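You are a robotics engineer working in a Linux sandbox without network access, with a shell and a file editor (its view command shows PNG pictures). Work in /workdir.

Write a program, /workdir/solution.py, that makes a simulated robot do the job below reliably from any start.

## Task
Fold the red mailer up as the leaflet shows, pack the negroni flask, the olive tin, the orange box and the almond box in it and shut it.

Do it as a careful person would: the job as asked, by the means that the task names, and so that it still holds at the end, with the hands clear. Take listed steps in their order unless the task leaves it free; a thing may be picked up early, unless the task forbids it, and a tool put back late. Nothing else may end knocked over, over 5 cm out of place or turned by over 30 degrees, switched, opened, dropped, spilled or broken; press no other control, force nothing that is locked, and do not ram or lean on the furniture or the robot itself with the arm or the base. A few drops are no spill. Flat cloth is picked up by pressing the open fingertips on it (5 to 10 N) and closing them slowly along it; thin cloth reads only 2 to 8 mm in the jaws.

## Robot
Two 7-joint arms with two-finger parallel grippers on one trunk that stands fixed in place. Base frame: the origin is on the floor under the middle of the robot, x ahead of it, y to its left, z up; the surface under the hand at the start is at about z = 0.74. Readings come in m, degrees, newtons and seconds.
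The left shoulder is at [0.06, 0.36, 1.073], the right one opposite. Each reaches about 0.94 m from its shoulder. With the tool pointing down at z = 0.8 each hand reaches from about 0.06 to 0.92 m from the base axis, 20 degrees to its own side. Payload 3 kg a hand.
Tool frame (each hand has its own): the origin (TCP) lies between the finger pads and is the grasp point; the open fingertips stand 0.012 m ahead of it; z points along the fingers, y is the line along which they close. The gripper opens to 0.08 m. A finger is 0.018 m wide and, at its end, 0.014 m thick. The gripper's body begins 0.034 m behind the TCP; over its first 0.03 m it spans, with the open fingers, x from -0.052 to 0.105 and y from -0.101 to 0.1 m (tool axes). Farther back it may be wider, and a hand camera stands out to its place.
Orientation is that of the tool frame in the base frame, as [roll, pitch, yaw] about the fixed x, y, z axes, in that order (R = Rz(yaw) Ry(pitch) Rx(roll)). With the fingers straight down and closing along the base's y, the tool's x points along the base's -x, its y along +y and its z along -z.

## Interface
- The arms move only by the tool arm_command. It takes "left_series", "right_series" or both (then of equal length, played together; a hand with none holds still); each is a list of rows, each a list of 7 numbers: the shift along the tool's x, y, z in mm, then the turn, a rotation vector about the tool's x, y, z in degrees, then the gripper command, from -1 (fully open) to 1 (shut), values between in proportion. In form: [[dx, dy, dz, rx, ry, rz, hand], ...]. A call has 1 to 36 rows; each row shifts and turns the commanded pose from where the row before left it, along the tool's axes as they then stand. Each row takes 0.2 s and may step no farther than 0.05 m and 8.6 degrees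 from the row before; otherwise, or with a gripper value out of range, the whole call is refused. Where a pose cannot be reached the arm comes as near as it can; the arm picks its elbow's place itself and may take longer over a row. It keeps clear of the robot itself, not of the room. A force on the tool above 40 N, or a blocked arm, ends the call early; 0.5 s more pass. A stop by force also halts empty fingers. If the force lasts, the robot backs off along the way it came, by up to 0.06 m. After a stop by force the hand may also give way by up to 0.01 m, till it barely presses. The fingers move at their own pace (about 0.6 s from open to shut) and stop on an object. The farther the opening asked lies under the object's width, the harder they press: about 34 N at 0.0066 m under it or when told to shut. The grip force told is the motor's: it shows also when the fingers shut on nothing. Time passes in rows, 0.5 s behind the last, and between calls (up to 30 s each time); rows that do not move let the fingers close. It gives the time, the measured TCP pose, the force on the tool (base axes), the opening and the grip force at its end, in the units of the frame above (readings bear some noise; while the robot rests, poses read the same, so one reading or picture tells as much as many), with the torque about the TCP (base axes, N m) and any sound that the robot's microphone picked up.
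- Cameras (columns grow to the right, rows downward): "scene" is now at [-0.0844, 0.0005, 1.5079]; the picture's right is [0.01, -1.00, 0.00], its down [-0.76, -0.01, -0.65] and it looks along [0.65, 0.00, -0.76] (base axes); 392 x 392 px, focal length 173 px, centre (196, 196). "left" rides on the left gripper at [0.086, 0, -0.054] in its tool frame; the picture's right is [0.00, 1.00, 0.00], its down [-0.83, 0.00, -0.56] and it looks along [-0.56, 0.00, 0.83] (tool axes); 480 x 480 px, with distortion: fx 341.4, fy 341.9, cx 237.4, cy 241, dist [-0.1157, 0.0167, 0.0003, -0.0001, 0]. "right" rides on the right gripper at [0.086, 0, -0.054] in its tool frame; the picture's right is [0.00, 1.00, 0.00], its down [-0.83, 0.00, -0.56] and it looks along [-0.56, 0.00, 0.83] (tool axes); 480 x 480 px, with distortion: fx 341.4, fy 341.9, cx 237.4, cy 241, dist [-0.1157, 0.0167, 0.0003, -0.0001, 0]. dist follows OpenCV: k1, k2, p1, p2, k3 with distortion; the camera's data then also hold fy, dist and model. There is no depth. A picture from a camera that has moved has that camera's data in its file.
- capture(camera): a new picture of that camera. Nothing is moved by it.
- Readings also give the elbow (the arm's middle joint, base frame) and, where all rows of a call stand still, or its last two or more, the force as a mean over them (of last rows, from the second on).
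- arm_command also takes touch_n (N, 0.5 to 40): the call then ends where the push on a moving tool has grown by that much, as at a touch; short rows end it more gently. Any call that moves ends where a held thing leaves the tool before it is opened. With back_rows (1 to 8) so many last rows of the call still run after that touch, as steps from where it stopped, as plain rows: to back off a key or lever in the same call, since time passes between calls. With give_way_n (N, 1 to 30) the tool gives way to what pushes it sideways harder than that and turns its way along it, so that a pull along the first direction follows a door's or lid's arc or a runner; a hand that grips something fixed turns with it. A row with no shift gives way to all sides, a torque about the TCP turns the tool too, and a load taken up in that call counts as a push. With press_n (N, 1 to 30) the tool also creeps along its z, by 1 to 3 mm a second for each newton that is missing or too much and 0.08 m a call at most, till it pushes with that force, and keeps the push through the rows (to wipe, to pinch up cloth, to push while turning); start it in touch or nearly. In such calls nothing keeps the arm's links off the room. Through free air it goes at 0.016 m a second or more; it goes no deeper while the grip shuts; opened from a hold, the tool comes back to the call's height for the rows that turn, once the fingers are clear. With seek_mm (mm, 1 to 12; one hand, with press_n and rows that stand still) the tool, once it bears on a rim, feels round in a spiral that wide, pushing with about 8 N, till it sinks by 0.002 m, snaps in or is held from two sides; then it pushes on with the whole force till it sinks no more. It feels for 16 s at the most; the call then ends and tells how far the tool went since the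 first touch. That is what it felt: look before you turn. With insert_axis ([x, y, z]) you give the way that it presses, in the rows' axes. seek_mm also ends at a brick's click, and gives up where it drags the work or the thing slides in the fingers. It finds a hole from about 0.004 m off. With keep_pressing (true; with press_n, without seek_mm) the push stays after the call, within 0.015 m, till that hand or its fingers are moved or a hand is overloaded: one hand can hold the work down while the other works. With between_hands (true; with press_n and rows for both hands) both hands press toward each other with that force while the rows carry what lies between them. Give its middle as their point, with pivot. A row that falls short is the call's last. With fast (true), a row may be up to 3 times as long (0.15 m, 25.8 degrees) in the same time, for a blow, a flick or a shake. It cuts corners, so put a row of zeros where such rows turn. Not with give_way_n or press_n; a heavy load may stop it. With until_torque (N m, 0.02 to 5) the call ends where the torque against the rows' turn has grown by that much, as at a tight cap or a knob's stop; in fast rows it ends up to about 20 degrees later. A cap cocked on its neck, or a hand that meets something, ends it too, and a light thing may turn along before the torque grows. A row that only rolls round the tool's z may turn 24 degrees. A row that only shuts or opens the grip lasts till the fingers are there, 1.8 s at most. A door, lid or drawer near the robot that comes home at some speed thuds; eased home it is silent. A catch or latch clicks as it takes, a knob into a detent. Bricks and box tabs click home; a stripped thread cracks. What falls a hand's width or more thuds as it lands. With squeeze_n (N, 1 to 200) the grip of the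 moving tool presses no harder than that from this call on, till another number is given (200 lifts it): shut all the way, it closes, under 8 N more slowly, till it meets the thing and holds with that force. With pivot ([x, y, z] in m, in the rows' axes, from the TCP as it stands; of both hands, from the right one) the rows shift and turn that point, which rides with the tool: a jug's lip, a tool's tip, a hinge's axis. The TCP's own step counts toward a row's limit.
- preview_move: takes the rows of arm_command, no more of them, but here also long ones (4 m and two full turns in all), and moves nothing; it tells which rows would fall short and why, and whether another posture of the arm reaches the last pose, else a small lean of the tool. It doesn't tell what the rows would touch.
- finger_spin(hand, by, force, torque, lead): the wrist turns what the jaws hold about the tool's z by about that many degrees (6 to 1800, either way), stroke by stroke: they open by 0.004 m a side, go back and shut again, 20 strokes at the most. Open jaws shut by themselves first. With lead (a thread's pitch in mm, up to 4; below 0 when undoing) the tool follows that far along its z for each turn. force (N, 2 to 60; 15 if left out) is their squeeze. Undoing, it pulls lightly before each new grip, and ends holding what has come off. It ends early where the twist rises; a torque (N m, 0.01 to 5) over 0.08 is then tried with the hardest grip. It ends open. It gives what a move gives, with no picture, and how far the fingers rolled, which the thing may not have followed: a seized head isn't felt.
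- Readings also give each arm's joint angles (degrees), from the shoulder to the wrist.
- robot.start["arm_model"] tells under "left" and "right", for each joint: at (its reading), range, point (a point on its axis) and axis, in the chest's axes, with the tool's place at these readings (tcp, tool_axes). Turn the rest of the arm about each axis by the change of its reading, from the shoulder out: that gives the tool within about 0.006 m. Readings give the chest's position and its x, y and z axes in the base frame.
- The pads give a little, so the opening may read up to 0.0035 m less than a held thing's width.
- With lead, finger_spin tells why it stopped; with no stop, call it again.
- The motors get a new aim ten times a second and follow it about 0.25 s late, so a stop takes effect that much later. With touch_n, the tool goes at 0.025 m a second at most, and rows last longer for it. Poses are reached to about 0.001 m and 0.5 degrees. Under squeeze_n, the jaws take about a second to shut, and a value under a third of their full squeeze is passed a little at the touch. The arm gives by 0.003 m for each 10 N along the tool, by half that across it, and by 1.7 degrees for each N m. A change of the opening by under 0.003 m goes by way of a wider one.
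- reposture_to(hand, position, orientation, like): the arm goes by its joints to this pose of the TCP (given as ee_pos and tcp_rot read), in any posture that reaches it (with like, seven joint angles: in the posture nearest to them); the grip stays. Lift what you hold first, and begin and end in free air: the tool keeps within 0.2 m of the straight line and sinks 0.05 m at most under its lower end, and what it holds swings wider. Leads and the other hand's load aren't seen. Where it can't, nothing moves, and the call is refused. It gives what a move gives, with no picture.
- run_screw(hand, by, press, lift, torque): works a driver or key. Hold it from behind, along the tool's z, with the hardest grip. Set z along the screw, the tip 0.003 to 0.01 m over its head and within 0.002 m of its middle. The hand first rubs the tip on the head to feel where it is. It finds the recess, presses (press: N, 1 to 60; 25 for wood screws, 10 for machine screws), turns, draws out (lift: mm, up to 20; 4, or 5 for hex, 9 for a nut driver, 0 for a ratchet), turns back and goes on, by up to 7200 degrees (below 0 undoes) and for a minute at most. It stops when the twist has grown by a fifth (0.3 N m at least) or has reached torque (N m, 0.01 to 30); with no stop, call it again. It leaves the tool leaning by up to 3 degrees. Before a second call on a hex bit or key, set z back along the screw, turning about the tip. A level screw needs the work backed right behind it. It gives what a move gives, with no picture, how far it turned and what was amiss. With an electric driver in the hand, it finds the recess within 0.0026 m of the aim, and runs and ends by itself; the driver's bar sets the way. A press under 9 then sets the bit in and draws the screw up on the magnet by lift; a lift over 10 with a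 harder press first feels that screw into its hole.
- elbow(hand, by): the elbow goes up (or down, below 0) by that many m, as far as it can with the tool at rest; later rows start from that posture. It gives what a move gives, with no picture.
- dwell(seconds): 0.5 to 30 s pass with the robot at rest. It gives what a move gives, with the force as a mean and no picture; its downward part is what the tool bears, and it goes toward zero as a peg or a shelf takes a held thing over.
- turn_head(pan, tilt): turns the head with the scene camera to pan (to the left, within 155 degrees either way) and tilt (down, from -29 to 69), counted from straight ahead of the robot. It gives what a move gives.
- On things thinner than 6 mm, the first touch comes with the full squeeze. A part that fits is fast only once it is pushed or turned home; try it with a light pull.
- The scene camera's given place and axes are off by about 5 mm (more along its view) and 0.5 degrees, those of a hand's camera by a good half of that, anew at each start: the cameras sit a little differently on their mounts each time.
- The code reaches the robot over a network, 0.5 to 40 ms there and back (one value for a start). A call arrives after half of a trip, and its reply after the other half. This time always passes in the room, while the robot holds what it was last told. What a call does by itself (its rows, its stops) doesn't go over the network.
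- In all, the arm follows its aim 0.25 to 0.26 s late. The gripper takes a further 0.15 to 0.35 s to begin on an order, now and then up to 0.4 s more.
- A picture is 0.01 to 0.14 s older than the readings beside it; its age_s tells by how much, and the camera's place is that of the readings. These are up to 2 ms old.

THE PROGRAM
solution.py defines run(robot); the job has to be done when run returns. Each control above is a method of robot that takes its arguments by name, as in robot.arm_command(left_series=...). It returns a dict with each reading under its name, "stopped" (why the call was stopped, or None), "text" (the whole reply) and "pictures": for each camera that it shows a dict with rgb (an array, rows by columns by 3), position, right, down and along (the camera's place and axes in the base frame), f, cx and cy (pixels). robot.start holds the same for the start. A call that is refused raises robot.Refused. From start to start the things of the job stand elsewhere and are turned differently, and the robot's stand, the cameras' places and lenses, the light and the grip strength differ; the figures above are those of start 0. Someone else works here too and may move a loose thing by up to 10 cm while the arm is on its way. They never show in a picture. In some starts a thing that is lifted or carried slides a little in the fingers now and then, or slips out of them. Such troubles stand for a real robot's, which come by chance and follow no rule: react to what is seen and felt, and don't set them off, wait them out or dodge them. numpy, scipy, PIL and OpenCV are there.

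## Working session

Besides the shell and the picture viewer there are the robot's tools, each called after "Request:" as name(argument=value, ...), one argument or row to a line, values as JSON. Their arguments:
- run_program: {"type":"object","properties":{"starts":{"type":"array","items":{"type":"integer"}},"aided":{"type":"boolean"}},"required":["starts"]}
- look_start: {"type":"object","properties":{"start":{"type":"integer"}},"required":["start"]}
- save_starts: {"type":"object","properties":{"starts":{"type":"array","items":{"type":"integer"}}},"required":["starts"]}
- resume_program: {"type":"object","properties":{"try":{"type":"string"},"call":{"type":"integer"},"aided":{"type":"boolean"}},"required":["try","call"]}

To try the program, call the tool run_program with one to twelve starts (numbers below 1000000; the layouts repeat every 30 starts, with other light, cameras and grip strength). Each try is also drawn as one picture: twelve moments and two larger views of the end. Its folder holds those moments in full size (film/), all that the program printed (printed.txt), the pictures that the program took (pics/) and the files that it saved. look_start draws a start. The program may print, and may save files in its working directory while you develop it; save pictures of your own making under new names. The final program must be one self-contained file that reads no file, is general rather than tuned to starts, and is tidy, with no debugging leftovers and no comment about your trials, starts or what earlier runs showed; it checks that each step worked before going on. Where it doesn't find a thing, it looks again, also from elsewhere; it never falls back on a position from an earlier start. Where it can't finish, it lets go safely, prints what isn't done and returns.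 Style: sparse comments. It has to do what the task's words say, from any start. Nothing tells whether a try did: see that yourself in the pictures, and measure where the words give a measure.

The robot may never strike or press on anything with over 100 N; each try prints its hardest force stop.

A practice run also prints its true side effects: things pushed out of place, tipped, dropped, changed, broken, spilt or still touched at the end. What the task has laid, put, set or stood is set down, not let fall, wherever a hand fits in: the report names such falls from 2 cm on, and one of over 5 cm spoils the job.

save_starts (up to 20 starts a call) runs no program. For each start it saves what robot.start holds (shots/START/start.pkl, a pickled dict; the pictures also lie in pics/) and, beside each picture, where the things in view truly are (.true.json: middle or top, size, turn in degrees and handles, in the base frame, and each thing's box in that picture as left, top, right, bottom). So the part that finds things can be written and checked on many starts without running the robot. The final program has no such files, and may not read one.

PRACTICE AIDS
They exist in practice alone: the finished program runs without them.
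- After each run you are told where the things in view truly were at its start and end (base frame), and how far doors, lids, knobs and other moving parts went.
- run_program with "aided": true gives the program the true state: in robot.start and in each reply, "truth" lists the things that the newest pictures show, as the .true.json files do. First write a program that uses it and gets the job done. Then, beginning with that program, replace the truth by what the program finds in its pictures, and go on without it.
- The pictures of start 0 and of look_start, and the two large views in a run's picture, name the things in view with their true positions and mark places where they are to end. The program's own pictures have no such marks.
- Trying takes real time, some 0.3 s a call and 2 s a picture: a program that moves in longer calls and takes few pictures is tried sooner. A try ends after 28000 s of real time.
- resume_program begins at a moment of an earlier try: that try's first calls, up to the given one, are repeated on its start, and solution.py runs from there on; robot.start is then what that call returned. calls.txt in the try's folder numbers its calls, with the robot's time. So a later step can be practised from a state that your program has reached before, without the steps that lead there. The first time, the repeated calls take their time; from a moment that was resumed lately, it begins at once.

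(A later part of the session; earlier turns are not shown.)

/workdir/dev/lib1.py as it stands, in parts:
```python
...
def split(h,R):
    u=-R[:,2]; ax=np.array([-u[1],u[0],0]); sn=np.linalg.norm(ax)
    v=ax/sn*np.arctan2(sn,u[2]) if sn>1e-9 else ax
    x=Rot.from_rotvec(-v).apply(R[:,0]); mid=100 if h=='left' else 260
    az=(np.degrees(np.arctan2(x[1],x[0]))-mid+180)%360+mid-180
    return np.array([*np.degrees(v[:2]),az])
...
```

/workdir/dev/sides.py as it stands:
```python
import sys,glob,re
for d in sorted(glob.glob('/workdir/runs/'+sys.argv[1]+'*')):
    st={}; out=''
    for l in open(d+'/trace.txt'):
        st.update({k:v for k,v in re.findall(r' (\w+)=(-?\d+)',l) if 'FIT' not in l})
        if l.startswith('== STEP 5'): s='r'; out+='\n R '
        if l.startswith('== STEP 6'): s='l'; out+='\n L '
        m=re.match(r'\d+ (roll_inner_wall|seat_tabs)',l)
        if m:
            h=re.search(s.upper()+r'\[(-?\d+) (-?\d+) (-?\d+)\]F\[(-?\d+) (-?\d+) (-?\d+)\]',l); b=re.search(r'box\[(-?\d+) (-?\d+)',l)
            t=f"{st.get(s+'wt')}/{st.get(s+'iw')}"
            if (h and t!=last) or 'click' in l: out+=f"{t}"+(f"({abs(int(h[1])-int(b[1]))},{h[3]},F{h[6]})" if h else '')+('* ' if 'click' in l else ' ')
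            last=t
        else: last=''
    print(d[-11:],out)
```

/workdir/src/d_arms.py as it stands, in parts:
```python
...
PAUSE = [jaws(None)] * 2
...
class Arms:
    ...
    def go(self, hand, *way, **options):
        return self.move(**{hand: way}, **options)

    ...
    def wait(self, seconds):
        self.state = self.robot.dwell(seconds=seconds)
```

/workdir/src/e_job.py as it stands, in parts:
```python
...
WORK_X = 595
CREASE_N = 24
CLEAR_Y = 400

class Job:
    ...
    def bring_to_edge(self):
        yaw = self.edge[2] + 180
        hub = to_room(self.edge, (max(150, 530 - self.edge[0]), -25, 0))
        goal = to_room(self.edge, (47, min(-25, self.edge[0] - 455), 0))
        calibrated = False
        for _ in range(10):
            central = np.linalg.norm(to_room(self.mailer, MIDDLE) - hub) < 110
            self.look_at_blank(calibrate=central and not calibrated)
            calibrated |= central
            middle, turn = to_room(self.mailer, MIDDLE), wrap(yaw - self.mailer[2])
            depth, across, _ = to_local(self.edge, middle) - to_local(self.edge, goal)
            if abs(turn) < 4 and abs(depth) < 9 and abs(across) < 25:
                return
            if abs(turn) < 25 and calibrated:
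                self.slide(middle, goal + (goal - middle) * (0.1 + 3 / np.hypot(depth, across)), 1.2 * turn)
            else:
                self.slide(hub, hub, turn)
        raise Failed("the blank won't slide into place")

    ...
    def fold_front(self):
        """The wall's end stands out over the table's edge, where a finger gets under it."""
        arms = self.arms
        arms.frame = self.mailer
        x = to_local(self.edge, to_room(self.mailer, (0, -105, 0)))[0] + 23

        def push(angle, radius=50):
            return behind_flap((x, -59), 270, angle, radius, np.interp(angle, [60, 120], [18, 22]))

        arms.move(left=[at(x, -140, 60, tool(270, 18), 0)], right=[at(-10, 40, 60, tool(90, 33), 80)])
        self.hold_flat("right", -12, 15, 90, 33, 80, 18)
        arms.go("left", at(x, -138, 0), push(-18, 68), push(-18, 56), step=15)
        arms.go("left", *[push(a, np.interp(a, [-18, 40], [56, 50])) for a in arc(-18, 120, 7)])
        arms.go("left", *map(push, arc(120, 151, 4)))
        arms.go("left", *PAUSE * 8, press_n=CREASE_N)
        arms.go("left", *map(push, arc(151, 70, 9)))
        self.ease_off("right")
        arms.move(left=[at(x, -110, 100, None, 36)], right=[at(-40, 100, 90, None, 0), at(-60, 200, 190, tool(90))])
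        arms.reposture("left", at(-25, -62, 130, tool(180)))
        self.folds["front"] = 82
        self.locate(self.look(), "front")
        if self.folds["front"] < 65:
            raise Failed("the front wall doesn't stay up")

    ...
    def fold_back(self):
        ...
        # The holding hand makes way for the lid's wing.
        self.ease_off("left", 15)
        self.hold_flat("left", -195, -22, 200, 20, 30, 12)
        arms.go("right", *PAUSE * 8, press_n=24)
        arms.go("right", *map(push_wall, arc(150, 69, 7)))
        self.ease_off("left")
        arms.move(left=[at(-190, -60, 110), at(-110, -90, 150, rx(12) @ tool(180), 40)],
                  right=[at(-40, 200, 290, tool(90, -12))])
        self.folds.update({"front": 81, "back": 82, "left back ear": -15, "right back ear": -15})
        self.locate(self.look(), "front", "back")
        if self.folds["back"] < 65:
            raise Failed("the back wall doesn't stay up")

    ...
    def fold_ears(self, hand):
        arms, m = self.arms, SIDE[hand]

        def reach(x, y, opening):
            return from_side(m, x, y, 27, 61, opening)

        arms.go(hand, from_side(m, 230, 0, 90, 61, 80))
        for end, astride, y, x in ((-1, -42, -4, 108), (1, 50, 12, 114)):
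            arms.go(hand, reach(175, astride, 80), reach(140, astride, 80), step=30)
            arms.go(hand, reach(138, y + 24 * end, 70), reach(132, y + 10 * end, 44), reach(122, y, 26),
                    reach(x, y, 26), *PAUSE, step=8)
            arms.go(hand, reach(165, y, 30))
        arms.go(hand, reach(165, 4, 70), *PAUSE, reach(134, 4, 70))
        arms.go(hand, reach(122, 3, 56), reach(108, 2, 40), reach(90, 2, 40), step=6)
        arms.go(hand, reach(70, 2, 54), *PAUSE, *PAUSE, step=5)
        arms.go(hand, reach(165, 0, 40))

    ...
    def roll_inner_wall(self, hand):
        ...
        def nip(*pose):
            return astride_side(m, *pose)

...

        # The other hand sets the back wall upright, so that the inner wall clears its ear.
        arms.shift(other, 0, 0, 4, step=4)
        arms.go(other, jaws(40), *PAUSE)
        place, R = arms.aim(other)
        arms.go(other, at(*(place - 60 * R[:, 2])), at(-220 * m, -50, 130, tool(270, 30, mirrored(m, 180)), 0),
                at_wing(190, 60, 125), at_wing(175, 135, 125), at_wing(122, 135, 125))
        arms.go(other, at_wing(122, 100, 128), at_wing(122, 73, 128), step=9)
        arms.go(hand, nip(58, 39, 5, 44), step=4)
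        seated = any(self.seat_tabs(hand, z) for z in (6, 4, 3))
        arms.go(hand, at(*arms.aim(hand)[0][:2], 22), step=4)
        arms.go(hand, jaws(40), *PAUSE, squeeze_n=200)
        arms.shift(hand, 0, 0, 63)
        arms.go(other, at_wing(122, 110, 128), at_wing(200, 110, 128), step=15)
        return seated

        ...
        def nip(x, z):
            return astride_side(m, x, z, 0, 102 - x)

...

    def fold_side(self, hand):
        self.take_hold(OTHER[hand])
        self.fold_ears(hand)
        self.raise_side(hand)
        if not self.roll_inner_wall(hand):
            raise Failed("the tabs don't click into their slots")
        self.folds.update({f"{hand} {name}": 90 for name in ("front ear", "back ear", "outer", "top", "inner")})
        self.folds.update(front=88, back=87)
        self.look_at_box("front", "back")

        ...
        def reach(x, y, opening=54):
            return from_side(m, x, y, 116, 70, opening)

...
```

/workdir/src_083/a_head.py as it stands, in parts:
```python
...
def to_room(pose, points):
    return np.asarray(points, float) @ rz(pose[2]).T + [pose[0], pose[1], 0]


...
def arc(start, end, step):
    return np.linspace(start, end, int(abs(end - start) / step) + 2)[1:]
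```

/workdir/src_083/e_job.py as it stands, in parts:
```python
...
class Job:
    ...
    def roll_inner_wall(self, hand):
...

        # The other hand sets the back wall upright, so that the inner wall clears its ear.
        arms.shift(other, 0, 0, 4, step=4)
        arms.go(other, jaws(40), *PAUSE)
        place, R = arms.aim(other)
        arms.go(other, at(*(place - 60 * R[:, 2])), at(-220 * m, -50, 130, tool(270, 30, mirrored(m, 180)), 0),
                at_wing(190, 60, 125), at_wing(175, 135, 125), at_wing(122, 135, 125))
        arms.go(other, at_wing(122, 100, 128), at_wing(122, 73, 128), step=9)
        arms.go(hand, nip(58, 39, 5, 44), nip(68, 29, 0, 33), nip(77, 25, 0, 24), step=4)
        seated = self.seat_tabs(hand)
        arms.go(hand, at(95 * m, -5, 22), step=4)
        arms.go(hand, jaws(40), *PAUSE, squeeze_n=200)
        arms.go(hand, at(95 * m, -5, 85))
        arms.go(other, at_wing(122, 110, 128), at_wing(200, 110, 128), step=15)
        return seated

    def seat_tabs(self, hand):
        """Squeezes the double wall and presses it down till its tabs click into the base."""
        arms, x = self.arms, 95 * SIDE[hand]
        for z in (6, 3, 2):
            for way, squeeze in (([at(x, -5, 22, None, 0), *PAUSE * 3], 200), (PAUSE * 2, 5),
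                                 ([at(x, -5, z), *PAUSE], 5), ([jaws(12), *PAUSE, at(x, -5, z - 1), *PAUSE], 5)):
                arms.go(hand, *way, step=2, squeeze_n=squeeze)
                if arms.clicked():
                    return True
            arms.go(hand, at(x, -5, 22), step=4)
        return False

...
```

View /workdir/dev/v.png

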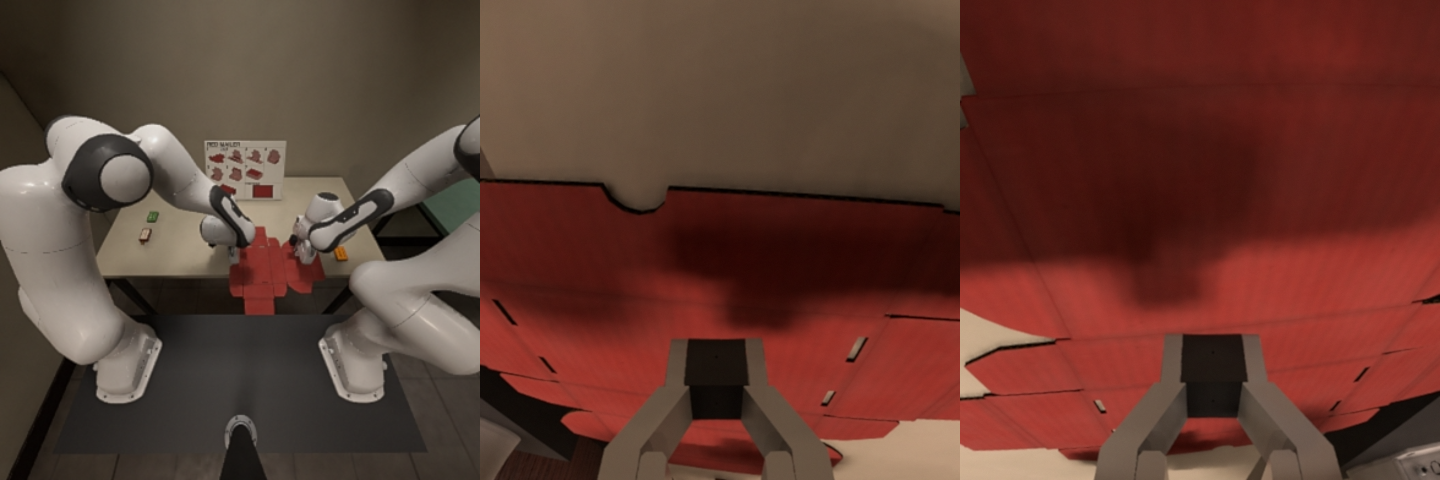

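```bash
cd /workdir && python3 - <<'E'
p='src/e_job.py'; s=open(p).read()
s=s.replace("goal = to_room(self.edge, (47, min(-25, self.edge[0] - 455), 0))","goal = to_room(self.edge, (max(47, 386 - self.edge[0]), min(-25, self.edge[0] - 455), 0))")
s=s.replace('''        arms.go("left", *map(push, arc(120, 151, 4)))
        arms.go("left", *PAUSE * 8, press_n=CREASE_N)
        arms.go("left", *map(push, arc(151, 70, 9)))
''','''        arms.go("left", *map(push, arc(120, 160, 4)))
        arms.wait(2)
        arms.go("left", *map(push, arc(160, 70, 9)))
''').replace("CREASE_N = 24\n","")
s=s.replace('''        self.folds["front"] = 82
''','''        self.folds.update({"front": 85, "left front ear": -22, "right front ear": -22})
''')
s=s.replace('self.folds.update({"front": 81, "back": 82,','self.folds.update({"front": 84, "back": 82,')
s=s.replace("((-1, -42, -4, 108), (1, 50, 12, 114))","((-1, -52, -4, 108), (1, 50, 12, 114))")
s=s.replace("reach(175, astride, 80), reach(140, astride, 80), step=30)","reach(175, astride, 80), reach(135, astride, 80), step=30)")
s=s.replace("arms.go(hand, reach(138, y + 24 * end, 70),","arms.go(hand, reach(135, y + 24 * end, 70),")
o=open('src_083/e_job.py').read()
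new=o[o.index("        arms.go(hand, nip(58, 39, 5, 44), nip(68, 29, 0, 33)"):o.index("    def fold_side(self, hand):")]
old=s[s.index("        arms.go(hand, nip(58, 39, 5, 44), step=4)"):s.index("    def fold_side(self, hand):")]
s=s.replace(old,new).replace("for z in (6, 3, 2):","for z in (6, 4, 3):")
open(p,'w').write(s)
E
cat > dev/moved.py <<'E'
import glob,re,sys,numpy as np
for d in sorted(glob.glob('/workdir/runs/'+(sys.argv[1] if len(sys.argv)>1 else '0[78]')+'*')):
    last={}; held=set()
    try: L=open(d+'/trace.txt').read().split('\n')
    except: continue
    for l in L:
        for k in re.findall(r' (neg|oli|ora|alm)\[',l): held.add(k)
        m=re.search(r'FIND (\d+) (\w+) \w+ .*true \[(-?\d+)\. (-?\d+)\.',l)
        if m:
            k=m[2][:3]; p=np.array([int(m[3]),int(m[4])])
            if k in last and k not in held and np.linalg.norm(p-last[k])>6: print(d[14:],m[1],k,last[k],p)
            last[k]=p; held.discard(k)
E
python3 dev/moved.py; dev/b 6
```

```text
074_start11 22 alm [ 693 -383] [ 550 -455]
074_start11 35 ora [ 517 -364] [ 432 -454]
074_start11 48 neg [531 361] [533 456]
074_start11 61 oli [663 245] [666 454]
075_start0 22 neg [589 377] [537 454]
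075_start0 35 alm [ 620 -364] [ 709 -454]
075_start11 22 alm [ 693 -383] [ 550 -455]
075_start11 35 ora [ 517 -364] [ 432 -455]
075_start11 48 neg [531 361] [534 456]
075_start11 61 oli [663 245] [669 455]
075_start11 270 ora [ 432 -455] [ 614 -144]
081_start26 20 alm [ 534 -394] [ 538 -447]
```

Request:
run_program(
  starts=[116,125,126,112],
  aided=true,
)

```text
start 116: the program ran to its end; ended at 461 s after 260 calls; force stops 0; side effects: none; picture: runs/086_start116/film.png
truly, at the start (base frame, m): red mailer middle [0.697, -0.198, 0.741], turned 81.0 degrees; negroni flask middle [0.844, 0.192, 0.749], turned -172.0 degrees; red mailer inside top [0.693, -0.197, 0.743], turned 81.0 degrees; olive tin middle [0.609, 0.154, 0.749], turned -106.0 degrees; orange box middle [0.611, -0.526, 0.749], turned 22.0 degrees; almond box middle [0.534, -0.394, 0.75], turned -119.0 degrees; red mailer left lid wing middle [0.505, -0.277, 0.741], turned to 0.0 degrees (shut 90.0, open 0.0); red mailer left back ear middle [0.592, -0.304, 0.741], turned to 0.0 degrees (shut 90.0, open 0.0); red mailer right lid wing middle [0.539, -0.063, 0.741], turned to 0.0 degrees (shut 90.0, open 0.0); red mailer lid middle [0.523, -0.17, 0.741], turned to -0.0 degrees (shut 90.0, open 0.0); red mailer left inner wall middle [0.666, -0.389, 0.741], turned to 0.0 degrees (shut 90.0, open 0.0); red mailer left wall top middle [0.671, -0.357, 0.741], turned to 0.0 degrees (shut 90.0, open 0.0); red mailer tuck flap middle [0.441, -0.157, 0.741], turned to -0.0 degrees (shut 90.0, open 0.0); red mailer left outer wall middle [0.677, -0.324, 0.741], turned to -0.0 degrees (shut 90.0, open 0.0); red mailer right back ear middle [0.63, -0.065, 0.741], turned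 to 0.0 degrees (shut 90.0, open 0.0); red mailer back wall middle [0.609, -0.184, 0.741], turned to -0.0 degrees (shut 90.0, open 0.0)
truly, at the end (base frame, m): red mailer middle [0.595, -0.007, 0.741], turned -93.0 degrees; negroni flask middle [0.554, 0.455, 0.749], turned -180.0 degrees; red mailer inside top [0.599, -0.007, 0.743], turned -93.0 degrees; olive tin middle [0.685, 0.454, 0.749], turned 1.0 degrees; orange box middle [0.611, -0.526, 0.749], turned 22.0 degrees; almond box middle [0.784, -0.455, 0.75], turned 179.0 degrees; red mailer right lid wing middle [0.65, -0.118, 0.859], turned to 1.5 degrees (shut 90.0, open 0.0); red mailer left lid wing middle [0.661, 0.099, 0.859], turned to 0.8 degrees (shut 90.0, open 0.0); red mailer right wall top middle [0.59, -0.102, 0.801], turned to 80.0 degrees (shut 90.0, open 0.0); red mailer tuck flap middle [0.657, -0.01, 0.941], turned to 0.6 degrees (shut 90.0, open 0.0); red mailer left wall top middle [0.599, 0.088, 0.801], turned to 88.4 degrees (shut 90.0, open 0.0); red mailer right outer wall middle [0.59, -0.105, 0.771], turned to 89.6 degrees (shut 90.0, open 0.0); red mailer right inner wall middle [0.59, -0.098, 0.773], turned to 99.2 degrees (shut 90.0, open 0.0); red mailer left outer wall middle [0.599, 0.091, 0.771], turned to 89.5 degrees (shut 90.0, open 0.0); red mailer lid middle [0.656, -0.01, 0.858], turned to 1.0 degrees (shut 90.0, open 0.0); red mailer left inner wall middle [0.599, 0.084, 0.772], turned to 90.9 degrees (shut 90.0, open 0.0)
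truly, parts that move: red mailer left lid wing turns from 90 (shut) to 0 (open) degrees: 0 at the start, -13.6 to 2.2 on the way, 0.8 at the end; red mailer left back ear turns from 90 (shut) to 0 (open) degrees: 0 at the start, -33 to 151.6 on the way, 89.5 at the end; red mailer right lid wing turns from 90 (shut) to 0 (open) degrees: 0 at the start, -0.2 to 5.6 on the way, 1.5 at the end; red mailer lid turns from 90 (shut) to 0 (open) degrees: -0 at the start, -3.3 to 12.8 on the way, 1 at the end; red mailer left inner wall turns from 90 (shut) to 0 (open) degrees: 0 at the start, -1.5 to 108.6 on the way, 90.9 at the end; red mailer left wall top turns from 90 (shut) to 0 (open) degrees: 0 at the start, -1.5 to 98.3 on the way, 88.4 at the end; red mailer tuck flap turns from 90 (shut) to 0 (open) degrees: -0 at the start, -0 to 3.6 on the way, 0.6 at the end; red mailer left outer wall turns from 90 (shut) to 0 (open) degrees: -0 at the start, -1.5 to 90.4 on the way, 89.5 at the end

start 125: the program ran to its end; ended at 140 s after 101 calls; force stops 2, the hardest at 41 N; side effects: none; picture: runs/086_start125/film.png
truly, at the start (base frame, m): red mailer middle [0.53, -0.036, 0.741], turned 153.0 degrees; negroni flask middle [0.469, 0.287, 0.749], turned 148.0 degrees; red mailer inside top [0.528, -0.039, 0.743], turned 153.0 degrees; olive tin middle [0.678, 0.28, 0.749], turned 39.0 degrees; orange box middle [0.753, -0.289, 0.749], turned 155.0 degrees; almond box middle [0.47, -0.42, 0.75], turned 77.0 degrees; red mailer left lid wing middle [0.546, -0.243, 0.741], turned to 0.0 degrees (shut 90.0, open 0.0); red mailer lid middle [0.45, -0.192, 0.741], turned to -0.0 degrees (shut 90.0, open 0.0); red mailer left back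 ear middle [0.598, -0.169, 0.741], turned to 0.0 degrees (shut 90.0, open 0.0); red mailer tuck flap middle [0.412, -0.266, 0.741], turned to -0.0 degrees (shut 90.0, open 0.0); red mailer back wall middle [0.49, -0.115, 0.741], turned to -0.0 degrees (shut 90.0, open 0.0); red mailer front wall middle [0.57, 0.043, 0.741], turned to 0.0 degrees (shut 90.0, open 0.0); red mailer right front ear middle [0.462, 0.097, 0.741], turned to -0.0 degrees (shut 90.0, open 0.0); red mailer right lid wing middle [0.353, -0.143, 0.741], turned to 0.0 degrees (shut 90.0, open 0.0); red mailer left outer wall middle [0.644, -0.094, 0.741], turned to -0.0 degrees (shut 90.0, open 0.0); red mailer left wall top middle [0.673, -0.109, 0.741], turned to 0.0 degrees (shut 90.0, open 0.0)
truly, at the end (base frame, m): red mailer middle [0.435, -0.014, 0.741], turned 178.0 degrees; negroni flask middle [0.545, 0.455, 0.749], turned -180.0 degrees; red mailer inside top [0.435, -0.018, 0.743], turned 178.0 degrees; olive tin middle [0.671, 0.455, 0.749], turned 0.0 degrees; orange box middle [0.662, -0.456, 0.749], turned 180.0 degrees; almond box middle [0.547, -0.454, 0.75], turned 0.0 degrees; red mailer right front ear middle [0.317, 0.079, 0.742], turned to 0.1 degrees (shut 90.0, open 0.0); red mailer back wall middle [0.431, -0.102, 0.741], turned to 0.0 degrees (shut 90.0, open 0.0); red mailer front wall middle [0.438, 0.075, 0.742], turned to 0.0 degrees (shut 90.0, open 0.0); red mailer lid middle [0.427, -0.189, 0.742], turned to -0.0 degrees (shut 90.0, open 0.0); red mailer right outer wall middle [0.307, -0.008, 0.741], turned to -0.5 degrees (shut 90.0, open 0.0); red mailer left back ear middle [0.552, -0.106, 0.742], turned to 0.2 degrees (shut 90.0, open 0.0); red mailer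 right wall top middle [0.274, -0.007, 0.741], turned to -0.0 degrees (shut 90.0, open 0.0); red mailer right back ear middle [0.31, -0.096, 0.742], turned to 0.3 degrees (shut 90.0, open 0.0); red mailer left outer wall middle [0.563, -0.019, 0.742], turned to 0.0 degrees (shut 90.0, open 0.0); red mailer right inner wall middle [0.242, -0.006, 0.741], turned to -0.0 degrees (shut 90.0, open 0.0)
truly, parts that move: red mailer left lid wing turns from 90 (shut) to 0 (open) degrees: 0 at the start, 0 to 0.2 on the way, 0.2 at the end; red mailer lid turns from 90 (shut) to 0 (open) degrees: -0 at the start, -0 to -0 on the way, -0 at the end; red mailer left back ear turns from 90 (shut) to 0 (open) degrees: 0 at the start, 0 to 0.2 on the way, 0.2 at the end; red mailer tuck flap turns from 90 (shut) to 0 (open) degrees: -0 at the start, -0 to 0.1 on the way, 0.1 at the end; red mailer back wall turns from 90 (shut) to 0 (open) degrees: -0 at the start, -0 to 0.1 on the way, 0 at the end; red mailer front wall turns from 90 (shut) to 0 (open) degrees: 0 at the start, 0 to 0.1 on the way, 0 at the end; red mailer right front ear turns from 90 (shut) to 0 (open) degrees: -0 at the start, -0 to 0.1 on the way, 0.1 at the end; red mailer right lid wing turns from 90 (shut) to 0 (open) degrees: 0 at the start, 0 to 0.3 on the way, 0.3 at the end
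FAILED fold the front wall stopped in row 7 (left hand): the force on the tool passed its limit at 40 N (the readings are from after the stop); the commanded pose is now the measured one
The left hand could not back off: stopped in row 1 (left hand): the force on the tool passed its limit at 41 N (the readings are from after the stop); the commanded pose is now the measured one

start 126: the program ran to its end; ended at 397 s after 243 calls; force stops 0; side effects: none; picture: runs/086_start126/film.png
truly, at the start (base frame, m): red mailer middle [0.598, -0.064, 0.741], turned -114.0 degrees; negroni flask middle [0.692, 0.31, 0.749], turned 144.0 degrees; red mailer inside top [0.602, -0.065, 0.743], turned -114.0 degrees; olive tin middle [0.812, 0.279, 0.749], turned -68.0 degrees; orange box middle [0.808, -0.352, 0.749], turned 170.0 degrees; almond box middle [0.588, -0.369, 0.75], turned 154.0 degrees; red mailer right inner wall middle [0.519, -0.24, 0.741], turned to 0.0 degrees (shut 90.0, open 0.0); red mailer right wall top middle [0.532, -0.21, 0.741], turned to 0.0 degrees (shut 90.0, open 0.0); red mailer right outer wall middle [0.546, -0.18, 0.741], turned to -0.0 degrees (shut 90.0, open 0.0); red mailer right front ear middle [0.469, -0.138, 0.741], turned to -0.0 degrees (shut 90.0, open 0.0); red mailer right back ear middle [0.628, -0.21, 0.741], turned to 0.0 degrees (shut 90.0, open 0.0); red mailer right lid wing middle [0.715, -0.235, 0.741], turned to 0.0 degrees (shut 90.0, open 0.0); red mailer front wall middle [0.518, -0.028, 0.741], turned to 0.0 degrees (shut 90.0, open 0.0); red mailer back wall middle [0.679, -0.1, 0.741], turned to -0.0 degrees (shut 90.0, open 0.0); red mailer lid middle [0.758, -0.135, 0.741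], turned to -0.0 degrees (shut 90.0, open 0.0)
truly, at the end (base frame, m): red mailer middle [0.603, -0.006, 0.741], turned -90.0 degrees; negroni flask middle [0.55, 0.456, 0.749], turned -180.0 degrees; red mailer inside top [0.607, -0.006, 0.743], turned -90.0 degrees; olive tin middle [0.68, 0.455, 0.749], turned 0.0 degrees; orange box middle [0.663, -0.454, 0.749], turned 179.0 degrees; almond box middle [0.556, -0.454, 0.75], turned -180.0 degrees; red mailer right lid wing middle [0.664, -0.115, 0.859], turned to 1.4 degrees (shut 90.0, open 0.0); red mailer left lid wing middle [0.666, 0.102, 0.859], turned to 1.3 degrees (shut 90.0, open 0.0); red mailer left wall top middle [0.603, 0.089, 0.801], turned to 89.4 degrees (shut 90.0, open 0.0); red mailer right wall top middle [0.602, -0.101, 0.801], turned to 84.4 degrees (shut 90.0, open 0.0); red mailer tuck flap middle [0.667, -0.006, 0.941], turned to 0.7 degrees (shut 90.0, open 0.0); red mailer left front ear middle [0.57, 0.089, 0.77], turned to 89.5 degrees (shut 90.0, open 0.0); red mailer left outer wall middle [0.604, 0.092, 0.771], turned to 89.5 degrees (shut 90.0, open 0.0); red mailer right outer wall middle [0.602, -0.105, 0.771], turned to 89.5 degrees (shut 90.0, open 0.0); red mailer left inner wall middle [0.603, 0.085, 0.772], turned to 89.9 degrees (shut 90.0, open 0.0); red mailer right inner wall middle [0.602, -0.097, 0.772], turned to 94.8 degrees (shut 90.0, open 0.0)
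truly, parts that move: red mailer right inner wall turns from 90 (shut) to 0 (open) degrees: 0 at the start, -0.5 to 109.7 on the way, 94.8 at the end; red mailer right wall top turns from 90 (shut) to 0 (open) degrees: 0 at the start, -0.7 to 93.3 on the way, 84.4 at the end; red mailer right outer wall turns from 90 (shut) to 0 (open) degrees: -0 at the start, -1.8 to 90.5 on the way, 89.5 at the end; red mailer right front ear turns from 90 (shut) to 0 (open) degrees: -0 at the start, -55.4 to 149.2 on the way, 89.5 at the end; red mailer right back ear turns from 90 (shut) to 0 (open) degrees: 0 at the start, -31 to 141.5 on the way, 89.5 at the end; red mailer right lid wing turns from 90 (shut) to 0 (open) degrees: 0 at the start, -0.6 to 5.3 on the way, 1.4 at the end; red mailer front wall turns from 90 (shut) to 0 (open) degrees: 0 at the start, 0 to 154.1 on the way, 89.1 at the end; red mailer back wall turns from 90 (shut) to 0 (open) degrees: -0 at the start, -0.1 to 149.9 on the way, 87.7 at the end

start 112: the program ran to its end; ended at 386 s after 234 calls; force stops 0; side effects: none; picture: runs/086_start112/film.png
truly, at the start (base frame, m): red mailer middle [0.557, -0.022, 0.741], turned -168.0 degrees; negroni flask middle [0.416, 0.326, 0.749], turned 128.0 degrees; red mailer inside top [0.558, -0.026, 0.743], turned -168.0 degrees; olive tin middle [0.64, 0.281, 0.749], turned -6.0 degrees; orange box middle [0.397, -0.212, 0.749], turned 54.0 degrees; almond box middle [0.386, -0.331, 0.75], turned 0.0 degrees; red mailer tuck flap middle [0.612, -0.275, 0.741], turned to -0.0 degrees (shut 90.0, open 0.0); red mailer lid middle [0.594, -0.194, 0.741], turned to -0.0 degrees (shut 90.0, open 0.0); red mailer right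 lid wing middle [0.488, -0.218, 0.741], turned to 0.0 degrees (shut 90.0, open 0.0); red mailer left lid wing middle [0.7, -0.172, 0.741], turned to 0.0 degrees (shut 90.0, open 0.0); red mailer left front ear middle [0.657, 0.089, 0.741], turned to -0.0 degrees (shut 90.0, open 0.0); red mailer back wall middle [0.576, -0.109, 0.741], turned to -0.0 degrees (shut 90.0, open 0.0); red mailer right back ear middle [0.457, -0.133, 0.741], turned to 0.0 degrees (shut 90.0, open 0.0); red mailer front wall middle [0.538, 0.064, 0.741], turned to 0.0 degrees (shut 90.0, open 0.0); red mailer left back ear middle [0.694, -0.082, 0.741], turned to 0.0 degrees (shut 90.0, open 0.0); red mailer left outer wall middle [0.682, 0.005, 0.741], turned to -0.0 degrees (shut 90.0, open 0.0)
truly, at the end (base frame, m): red mailer middle [0.6, -0.005, 0.741], turned -90.0 degrees; negroni flask middle [0.534, 0.455, 0.749], turned -179.0 degrees; red mailer inside top [0.604, -0.005, 0.743], turned -90.0 degrees; olive tin middle [0.666, 0.454, 0.749], turned -1.0 degrees; orange box middle [0.422, -0.452, 0.749], turned 0.0 degrees; almond box middle [0.542, -0.453, 0.75], turned 0.0 degrees; red mailer right lid wing middle [0.66, -0.114, 0.859], turned to 1.5 degrees (shut 90.0, open 0.0); red mailer left lid wing middle [0.66, 0.103, 0.859], turned to 1.3 degrees (shut 90.0, open 0.0); red mailer left wall top middle [0.6, 0.09, 0.801], turned to 80.6 degrees (shut 90.0, open 0.0); red mailer tuck flap middle [0.656, -0.005, 0.941], turned to 0.7 degrees (shut 90.0, open 0.0); red mailer right wall top middle [0.6, -0.101, 0.801], turned to 81.0 degrees (shut 90.0, open 0.0); red mailer left inner wall middle [0.6, 0.086, 0.773], turned to 98.6 degrees (shut 90.0, open 0.0); red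 mailer left outer wall middle [0.6, 0.093, 0.771], turned to 89.6 degrees (shut 90.0, open 0.0); red mailer right outer wall middle [0.6, -0.104, 0.771], turned to 89.6 degrees (shut 90.0, open 0.0); red mailer right inner wall middle [0.6, -0.097, 0.773], turned to 98.2 degrees (shut 90.0, open 0.0); red mailer lid middle [0.66, -0.005, 0.858], turned to 6.2 degrees (shut 90.0, open 0.0)
truly, parts that move: red mailer tuck flap turns from 90 (shut) to 0 (open) degrees: -0 at the start, -0 to 2.6 on the way, 0.7 at the end; red mailer lid turns from 90 (shut) to 0 (open) degrees: -0 at the start, -0 to 17.7 on the way, 6.2 at the end; red mailer right lid wing turns from 90 (shut) to 0 (open) degrees: 0 at the start, -0.2 to 3.4 on the way, 1.5 at the end; red mailer left lid wing turns from 90 (shut) to 0 (open) degrees: 0 at the start, 0 to 1.9 on the way, 1.3 at the end; red mailer left front ear turns from 90 (shut) to 0 (open) degrees: -0 at the start, -51.5 to 146.8 on the way, 89.5 at the end; red mailer back wall turns from 90 (shut) to 0 (open) degrees: -0 at the start, -0.1 to 149.7 on the way, 86.3 at the end; red mailer right back ear turns from 90 (shut) to 0 (open) degrees: 0 at the start, -29.9 to 142.9 on the way, 89.5 at the end; red mailer front wall turns from 90 (shut) to 0 (open) degrees: 0 at the start, 0 to 153 on the way, 89.2 at the end
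```

```bash
cd /workdir; python3 dev/sides.py 086; awk '/== STEP 3/{p=1} p' runs/086_start125/trace.txt | cut -c1-170; tail -12 runs/086_start125/joints.txt | tr -s ' '; grep -h " fw=" runs/086_start112/trace.txt | cut -c1-150; grep -n "l=[0-9]* " runs/086_start112/trace.txt | grep " l=" | cut -c1-170; grep -B3 -A8 "^20 \|FIND 20" runs/081_start26/trace.txt | cut -c1-170
```

```text
86_start112 
 R 66/14(91,67,F7) 66/22(91,67,F1) 57/50(75,49,F3) 87/73(88,25,F1) 71/109(95,26,F6) 82/99(95,17,F22)* 
 L 74/9(93,66,F5) 80/9(94,65,F1) 95/9(80,48,F2) 97/62(89,26,F1) 71/109(95,27,F8) 81/100(95,26,F9)* 
86_start116 
 R 66/12(93,67,F9) 66/25(96,65,F5) 55/54(80,49,F4) 84/75(89,25,F0) 69/111(95,25,F7) 69/104(93,18,F28) 69/108(94,22,F1) 69/110(95,22,F0) 81/99(96,17,F26)* 
 L 77/9(91,65,F4) 83/9(90,63,F2) 96/9(75,46,F1) 96/60(89,26,F1) 84/81(91,26,F9) 72/109(95,23,F0) 89/91(95,16,F22)* 
86_start125 
86_start126 
 R 67/15(93,66,F7) 67/22(96,65,F3) 58/50(80,49,F3) 93/65(89,25,F2) 70/110(96,25,F7) 76/105(96,25,F6) 85/95(96,16,F24)* 
 L 74/10(93,65,F4) 80/10(94,65,F2) 95/10(79,48,F1) 98/60(90,26,F2) 73/108(96,24,F7) 80/101(96,24,F5) 90/91(96,16,F22)* 
== STEP 3 fold the front wall call 88 real 183s robot 123s
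89 fold_front:984 L[76 -140 60]F[0 0 0]w0 R[-11 38 60]F[0 0 0]w80 box[0 -1 1]+1t0 
90 hold_flat:965<fold_front:985 R[-10 17 15]F[0 0 0]w80 box[0 -1 1]+1t0 
91 hold_flat:966<fold_front:985 R[-12 15 8]F[0 1 2]w80 box[0 -1 0]+1t0 
92 hold_flat:967<fold_front:985 R[-12 15 8]F[1 0 13]w80 box[0 -1 0]+1t0 
93 hold_flat:968<fold_front:985 R[-12 15 8]F[3 -1 16]w80 box[0 -1 0]+1t0 
94 hold_flat:968<fold_front:985 R[-12 15 8]F[4 -1 22]w80 box[0 -1 0]+1t0 
95 fold_front:986 L[83 -133 -18]F[10 0 -3]w9 box[0 -1 0]+1t0 STOP stopped in row 7 (left hand): the force on the tool passed its limit at 40 N (the readings
== FAILED stopped in row 7 (left hand): the force on the tool passed its limit at 40 N (the readings are from after the stop); the commanded pose is now the measured one
99 let_go:1324 L[350 122 -15]F[0 0 1]w22 box[435 -14 0]+178t0 STOP stopped in row 1 (left hand): the force on the tool passed its limit at 41 N (the readings
100 let_go:1324 R[445 -30 8]F[0 1 1]w80 box[435 -14 0]+178t0 
101 let_go:1326 R[443 -79 83]F[1 0 0]w80 box[435 -14 0]+178t0 
84 121s [ 7 26 26 138 2 20 -60] [ 33 18 -9 144 38 25 -102]
85 123s [ 7 -8 30 143 6 44 -58] [ 35 -20 -18 156 -9 43 -66]
89 126s [ 7 11 34 157 69 9 -120] [ 51 20 -14 139 94 29 -137]
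90 127s [ 7 11 34 157 69 9 -120] [ 53 29 -13 133 102 30 -142]
91 128s [ 7 11 34 157 69 9 -120] [ 52 30 -13 132 102 30 -143]
92 129s [ 7 11 34 157 69 9 -120] [ 52 30 -13 132 103 30 -143]
93 130s [ 7 11 34 157 69 9 -120] [ 52 30 -13 132 103 30 -143]
94 131s [ 7 11 34 157 69 9 -120] [ 52 30 -13 132 103 30 -143]
95 133s [ 7 33 34 141 112 -3 -170] [ 52 30 -13 132 103 30 -143]
99 135s [ 9 32 33 142 113 -2 -169] [ 52 30 -13 132 103 30 -143]
100 136s [ 9 32 32 142 114 -2 -169] [ 52 30 -13 132 103 30 -143]
101 140s [ 9 32 32 142 114 -2 -169] [ 50 14 -16 143 88 30 -134]
95 fold_front:987 L[79 -44 46]F[0 -2 3]w0 R[-12 16 8]F[-3 1 20]w80 box[1 -1 0]-0t0 fw=118 
96 fold_front:988 L[79 -23 26]F[3 -8 16]w0 R[-12 16 8]F[-2 3 20]w80 box[1 0 0]-0t0 fw=149 lfe=-32 rfe=-32 
97 fold_front:989 L[79 -21 23]F[1 -3 8]w0 R[-12 16 8]F[-1 2 21]w80 box[1 0 0]-0t0 fw=153 lfe=-52 rfe=-52 
98 fold_front:990 L[80 -86 47]F[1 0 0]w0 R[-12 16 8]F[-3 2 20]w80 box[1 0 0]-0t0 fw=84 lfe=-24 rfe=-24 
108 pinch_front:1007 L[-26 -61 25]F[0 1 0]w3 box[-1 2 1]+1t0 fw=82 
109 pinch_front:1008 L[-26 -59 28]F[1 -1 0]w3 box[0 1 3]+1t1 fw=88 
114 fold_back:1056 L[-26 -85 136]F[-1 1 -1]w3 R[-38 302 55]F[0 0 1]w0 box[1 -11 113]-0t5 fw=43 
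117 fold_back:1060 L[-27 -59 31]F[0 0 -1]w3 box[-1 -1 16]-0t9 bw=3 fw=99 l=3 
118 unpinch:1018 L[-27 -59 30]F[0 0 0]w55 box[-1 -1 12]+1t11 fw=84 
147 pinch_front:1008 L[-65 -59 28]F[0 0 0]w3 box[-2 0 1]-0t1 bw=83 fw=89 
166 raise_side:1134 L[-68 -65 47]F[0 0 -1]w3 R[245 0 14]F[0 1 -1]w0 box[-3 -3 19]+0t9 bw=74 fw=76 low=3 
168 raise_side:1137 L[-62 -63 27]F[0 -1 4]w3 box[2 -1 1]+0t0 fw=84 riw=6 row=12 rwt=7 
169 raise_side:1138 L[-62 -63 27]F[-1 -1 3]w3 R[161 -9 73]F[1 1 1]w0 box[2 -2 3]-1t3 fw=87 rfe=85 row=55 
170 raise_side:1139 L[-62 -61 27]F[-1 -2 4]w3 box[2 -3 2]+0t1 fw=91 rfe=88 
176 roll_inner_wall:1162 L[-61 -61 30]F[0 -1 0]w40 box[1 -1 0]+0t0 fw=87 rbe=95 rwt=59 
195 pinch_front:1007 R[62 -61 27]F[-1 0 0]w3 box[0 1 2]-0t1 fw=84 
196 pinch_front:1008 R[60 -60 32]F[0 1 0]w3 box[-1 0 3]-0t2 fw=87 
200 fold_ears:1109 L[-229 -1 91]F[0 1 0]w80 R[62 -61 27]F[1 -1 3]w2 box[0 -2 0]+0t0 fw=90 
214 raise_side:1138 L[-160 -10 75]F[-1 1 0]w0 R[63 -63 27]F[0 -1 5]w2 box[1 -2 4]+0t3 fw=87 lbe=84 lfe=85 low=54 
217 roll_inner_wall:1156 L[-93 -10 66]F[-1 1 5]w0 box[0 -2 0]+0t0 fw=90 lbe=90 liw=9 low=90 lwt=74 
112:117 fold_back:1060 L[-27 -59 31]F[0 0 -1]w3 box[-1 -1 16]-0t9 bw=3 fw=99 l=3 
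117:122 hold_flat:966<fold_back:1063 L[-152 -23 10]F[-1 1 3]w30 box[0 -7 4]-0t2 l=8 
120:125 fold_back:1064 L[-153 -23 7]F[4 -2 19]w31 R[-41 228 110]F[0 1 -1]w0 box[-1 -7 3]-0t0 l=18 
122:127 fold_back:1066 L[-153 -23 7]F[4 -2 21]w31 R[-28 98 111]F[1 2 0]w0 box[-1 -7 1]-0t0 bw=64 l=12 
123:128 fold_back:1067 L[-154 -23 8]F[2 -2 19]w31 R[-29 17 37]F[1 6 5]w0 box[-1 -10 1]-1t0 bw=138 lbe=-3 l=6 rbe=-3 
17 pick:819 R[534 -394 9]F[0 0 0]w76 box[697 -198 0]+81t0 
18 rise:765<pick:799 R[533 -394 100]F[0 0 0]w76 box[697 -198 0]+81t0 
19 pick:803 R[532 -395 115]F[0 0 0]w72 box[697 -198 0]+81t0 
 FIND 20 almond box [536. -447. 63.] true [538. -447. 10.] -117.0 t0
21 rise:765<pick:799 R[532 -395 115]F[0 0 0]w72 box[697 -198 0]+81t0 
22 pick:803 R[536 -447 115]F[0 1 1]w72 box[697 -198 0]+81t0 
 FIND 23 almond box [536. -447. 63.] true [538. -447. 10.] -117.0 t0
24 pick:813 R[536 -447 37]F[0 1 1]w72 box[697 -198 0]+81t0 
25 pick:814 R[536 -448 8]F[0 0 1]w72 box[697 -198 0]+81t0 
26 pick:815 R[536 -448 8]F[0 0 0]w44 box[697 -198 0]+81t0 alm[-2 0 -2]t0 
27 pick:816 R[536 -448 8]F[1 0 1]w44 box[697 -198 0]+81t0 alm[-2 0 -2]t0 
28 bring:823<pick:817 R[535 -447 37]F[0 0 0]w44 box[697 -198 0]+81t0 alm[-2 0 -2]t0 
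```

```bash
cd /workdir && awk '/== STEP 5/{p=1} /== STEP 6/{p=0} p' runs/086_start116/trace.txt | awk '/roll_inner/{q=1} q' | cut -c1-150 | head -24; grep -o "^[0-9]* [a-z_]*\|bw=[0-9]*\| fw=[0-9]*" runs/086_start116/trace.txt | awk '/=/{print last,$0;next}{last=$0}' | tr '\n' ';'; sed -n 118,135p runs/086_start112/trace.txt | cut -c1-150; grep -h " l=" runs/08[346]*/trace.txt | grep fold_back | grep -o "^[0-9]* fold_back:[0-9]*\| l=[0-9]*" | tr '\n' ' ' | cut -c1-600
```

```text
186 roll_inner_wall:1156 L[-63 -62 25]F[-2 -1 7]w3 R[92 -7 67]F[2 2 9]w0 box[-1 -3 0]+1t0 rbe=101 riw=12 row=90 rwt=66 
187 roll_inner_wall:1157 L[-64 -62 25]F[-4 -1 6]w3 R[93 -4 65]F[4 -1 5]w54 box[-3 -1 0]+2t0 rfe=95 riw=25 
188 roll_inner_wall:1158 L[-64 -62 25]F[-3 0 4]w3 R[78 -3 49]F[1 0 4]w50 box[-2 -1 0]+2t0 rbe=98 rfe=90 riw=54 rwt=55 
189 roll_inner_wall:1161 L[-64 -62 26]F[0 1 -2]w3 R[78 -3 49]F[0 -1 4]w50 box[-3 -1 1]+2t0 fw=90 
190 roll_inner_wall:1162 L[-63 -62 28]F[0 0 0]w40 box[-2 -1 0]+2t0 fw=85 
191 roll_inner_wall:1164 L[-122 136 125]F[0 0 0]w0 box[-2 -1 0]+2t0 rbe=88 riw=51 row=86 rwt=60 
192 roll_inner_wall:1166 L[-122 71 130]F[1 0 -1]w0 box[-1 -2 0]+2t0 bw=90 
193 roll_inner_wall:1167 R[90 -4 25]F[1 0 0]w24 box[1 -1 0]+1t0 riw=75 rwt=84 
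194 seat_tabs:1181 R[94 -4 25]F[1 -1 7]w9 box[-1 0 1]+1t0 riw=111 row=90 rwt=69 
195 seat_tabs:1181 R[95 -4 25]F[-1 1 6]w10 box[-1 0 0]-0t0 
196 seat_tabs:1181 R[95 -3 18]F[6 -8 27]w10 box[-1 0 0]-0t0 
197 seat_tabs:1181 R[94 -3 18]F[5 -6 28]w13 box[1 1 0]+1t0 riw=104 
198 seat_tabs:1184 R[94 -5 22]F[-1 0 1]w12 box[0 -2 1]+1t0 riw=108 STOP stopped in row 5 (right hand): the held thing left the tool; the commanded pos
199 seat_tabs:1184 R[95 -5 23]F[0 0 -1]w12 box[1 -2 1]+1t0 
200 seat_tabs:1181 R[95 -5 22]F[0 0 0]w9 box[0 -1 1]+1t0 riw=110 
201 seat_tabs:1181 R[95 -5 22]F[0 0 0]w10 box[0 -1 1]+1t0 
202 seat_tabs:1181 R[94 -3 17]F[2 -7 26]w9 box[-2 -1 1]+1t0 riw=99 rwt=81 heard: click, click 
203 roll_inner_wall:1169 R[95 -4 21]F[1 0 -1]w9 box[-1 -2 5]+1t0 
204 roll_inner_wall:1170 R[95 -4 21]F[0 1 0]w40 box[0 -2 0]+1t0 
205 roll_inner_wall:1171 R[94 -6 86]F[-1 0 -1]w40 box[0 -2 0]+1t0 
206 roll_inner_wall:1172 L[-200 111 128]F[0 0 0]w0 box[0 -2 0]+1t0 
207 look_at_box:1202 L[-220 -19 161]F[0 1 0]w0 box[0 -2 0]+1t0 
208 look_at_box:1203 L[-135 -66 214]F[0 0 0]w0 R[137 -64 214]F[0 0 0]w0 box[0 -2 0]+1t0 
 FIT 210 q=0.76 err[0.8 -3.2]-0.3 {'front': 89, 'back': 94} 
109 fold_front  fw=110;110 fold_front  fw=147;111 fold_front  fw=151;112 fold_front  fw=83;123 pinch_front  fw=90;128 fold_back  fw=42;131 fold_back bw=3;131 fold_back  fw=100;132 unpinch  fw=82;142 fold_back bw=67;143 fold_back bw=139;150 fold_back bw=150;151 fold_back bw=86;161 pinch_front bw=82;161 pinch_front  fw=89;164 carry bw=80;180 raise_side bw=75;180 raise_side  fw=75;182 raise_side  fw=84;183 raise_side  fw=88;184 raise_side  fw=92;189 roll_inner_wall  fw=90;190 roll_inner_wall  fw=85;192 roll_inner_wall bw=90;216 pinch_front  fw=90;123 hold_flat:967<fold_back:1063 L[-152 -23 8]F[4 -1 12]w31 box[0 -7 2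]-0t0 tf=3 
124 hold_flat:968<fold_back:1063 L[-152 -23 8]F[7 -3 21]w31 box[0 -7 2]-0t0 
125 fold_back:1064 L[-153 -23 7]F[4 -2 19]w31 R[-41 228 110]F[0 1 -1]w0 box[-1 -7 3]-0t0 l=18 
126 fold_back:1065 L[-153 -23 7]F[4 -1 20]w31 R[-42 110 197]F[0 0 -1]w0 box[-1 -7 3]-0t0 
127 fold_back:1066 L[-153 -23 7]F[4 -2 21]w31 R[-28 98 111]F[1 2 0]w0 box[-1 -7 1]-0t0 bw=64 l=12 
128 fold_back:1067 L[-154 -23 8]F[2 -2 19]w31 R[-29 17 37]F[1 6 5]w0 box[-1 -10 1]-1t0 bw=138 lbe=-3 l=6 rbe=-3 
129 ease_off:972<fold_back:1070 L[-154 -24 12]F[1 1 0]w31 R[-29 15 37]F[0 1 4]w0 box[-1 -13 0]-1t0 
130 ease_off:973<fold_back:1070 L[-154 -24 23]F[0 0 0]w31 R[-29 15 37]F[-1 1 3]w0 box[-1 -13 0]-1t0 
131 hold_flat:965<fold_back:1071 L[-197 -21 12]F[1 0 1]w31 R[-29 15 37]F[0 0 4]w0 box[-1 -13 0]-1t0 
132 hold_flat:966<fold_back:1071 L[-194 -22 7]F[0 0 0]w31 R[-29 15 37]F[0 1 5]w0 box[-1 -13 0]-1t0 
133 hold_flat:967<fold_back:1071 L[-194 -22 6]F[3 -1 8]w30 R[-29 15 37]F[-1 1 5]w0 box[-1 -13 0]-1t0 
134 hold_flat:968<fold_back:1071 L[-195 -22 6]F[5 -1 11]w30 R[-29 15 37]F[0 1 4]w0 box[-2 -13 0]-1t0 
135 hold_flat:968<fold_back:1071 L[-195 -21 6]F[7 -1 13]w30 R[-29 16 37]F[-1 1 4]w0 box[-2 -13 0]-1t0 
136 fold_back:1072 L[-195 -22 6]F[5 -2 11]w30 R[-30 8 27]F[3 3 21]w0 box[-2 -14 0]-1t0 bw=150 lbe=-30 rbe=-30 
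137 fold_back:1073 L[-196 -21 6]F[2 0 12]w30 R[-28 101 104]F[-1 0 -1]w0 box[-3 -14 1]-1t0 bw=86 lbe=-11 
138 ease_off:972<fold_back:1074 L[-196 -22 9]F[0 0 0]w30 box[-3 -14 1]-1t0 
139 ease_off:973<fold_back:1074 L[-197 -20 32]F[-1 0 0]w30 box[-3 -14 1]-1t0 
140 fold_back:1075 L[-110 -89 151]F[0 0 0]w40 R[-43 199 289]F[0 0 0]w0 box[-3 -14 1]-1t0 
125 fold_back:1049  l=3  l=6  l=9 133 fold_back:1053  l=13 135 fold_back:1055  l=7 136 fold_back:1056  l= 145 fold_back:1062  l=0 139 fold_back:1049  l=3  l=6  l=9 147 fold_back:1053  l=13 149 fold_back:1055  l=7 150 fold_back:1056  l= 145 fold_back:1049  l=3  l=6  l=9 154 fold_back:1053  l=12 156 fold_back:1055  l=7 157 fold_back:1056  l= 121 fold_back:1049  l=3  l=5  l=9 129 fold_back:1053  l=13 131 fold_back:1055  l=7 132 fold_back:1056  l= 141 fold_back:1062  l=1 113 fold_back:1049  l=3  l=6  l=9 122 fold_back:1053  l=13 124 fold_back:1055  l=7 125 fold_back:1056  l=1 144 fold_back:1049  l
```

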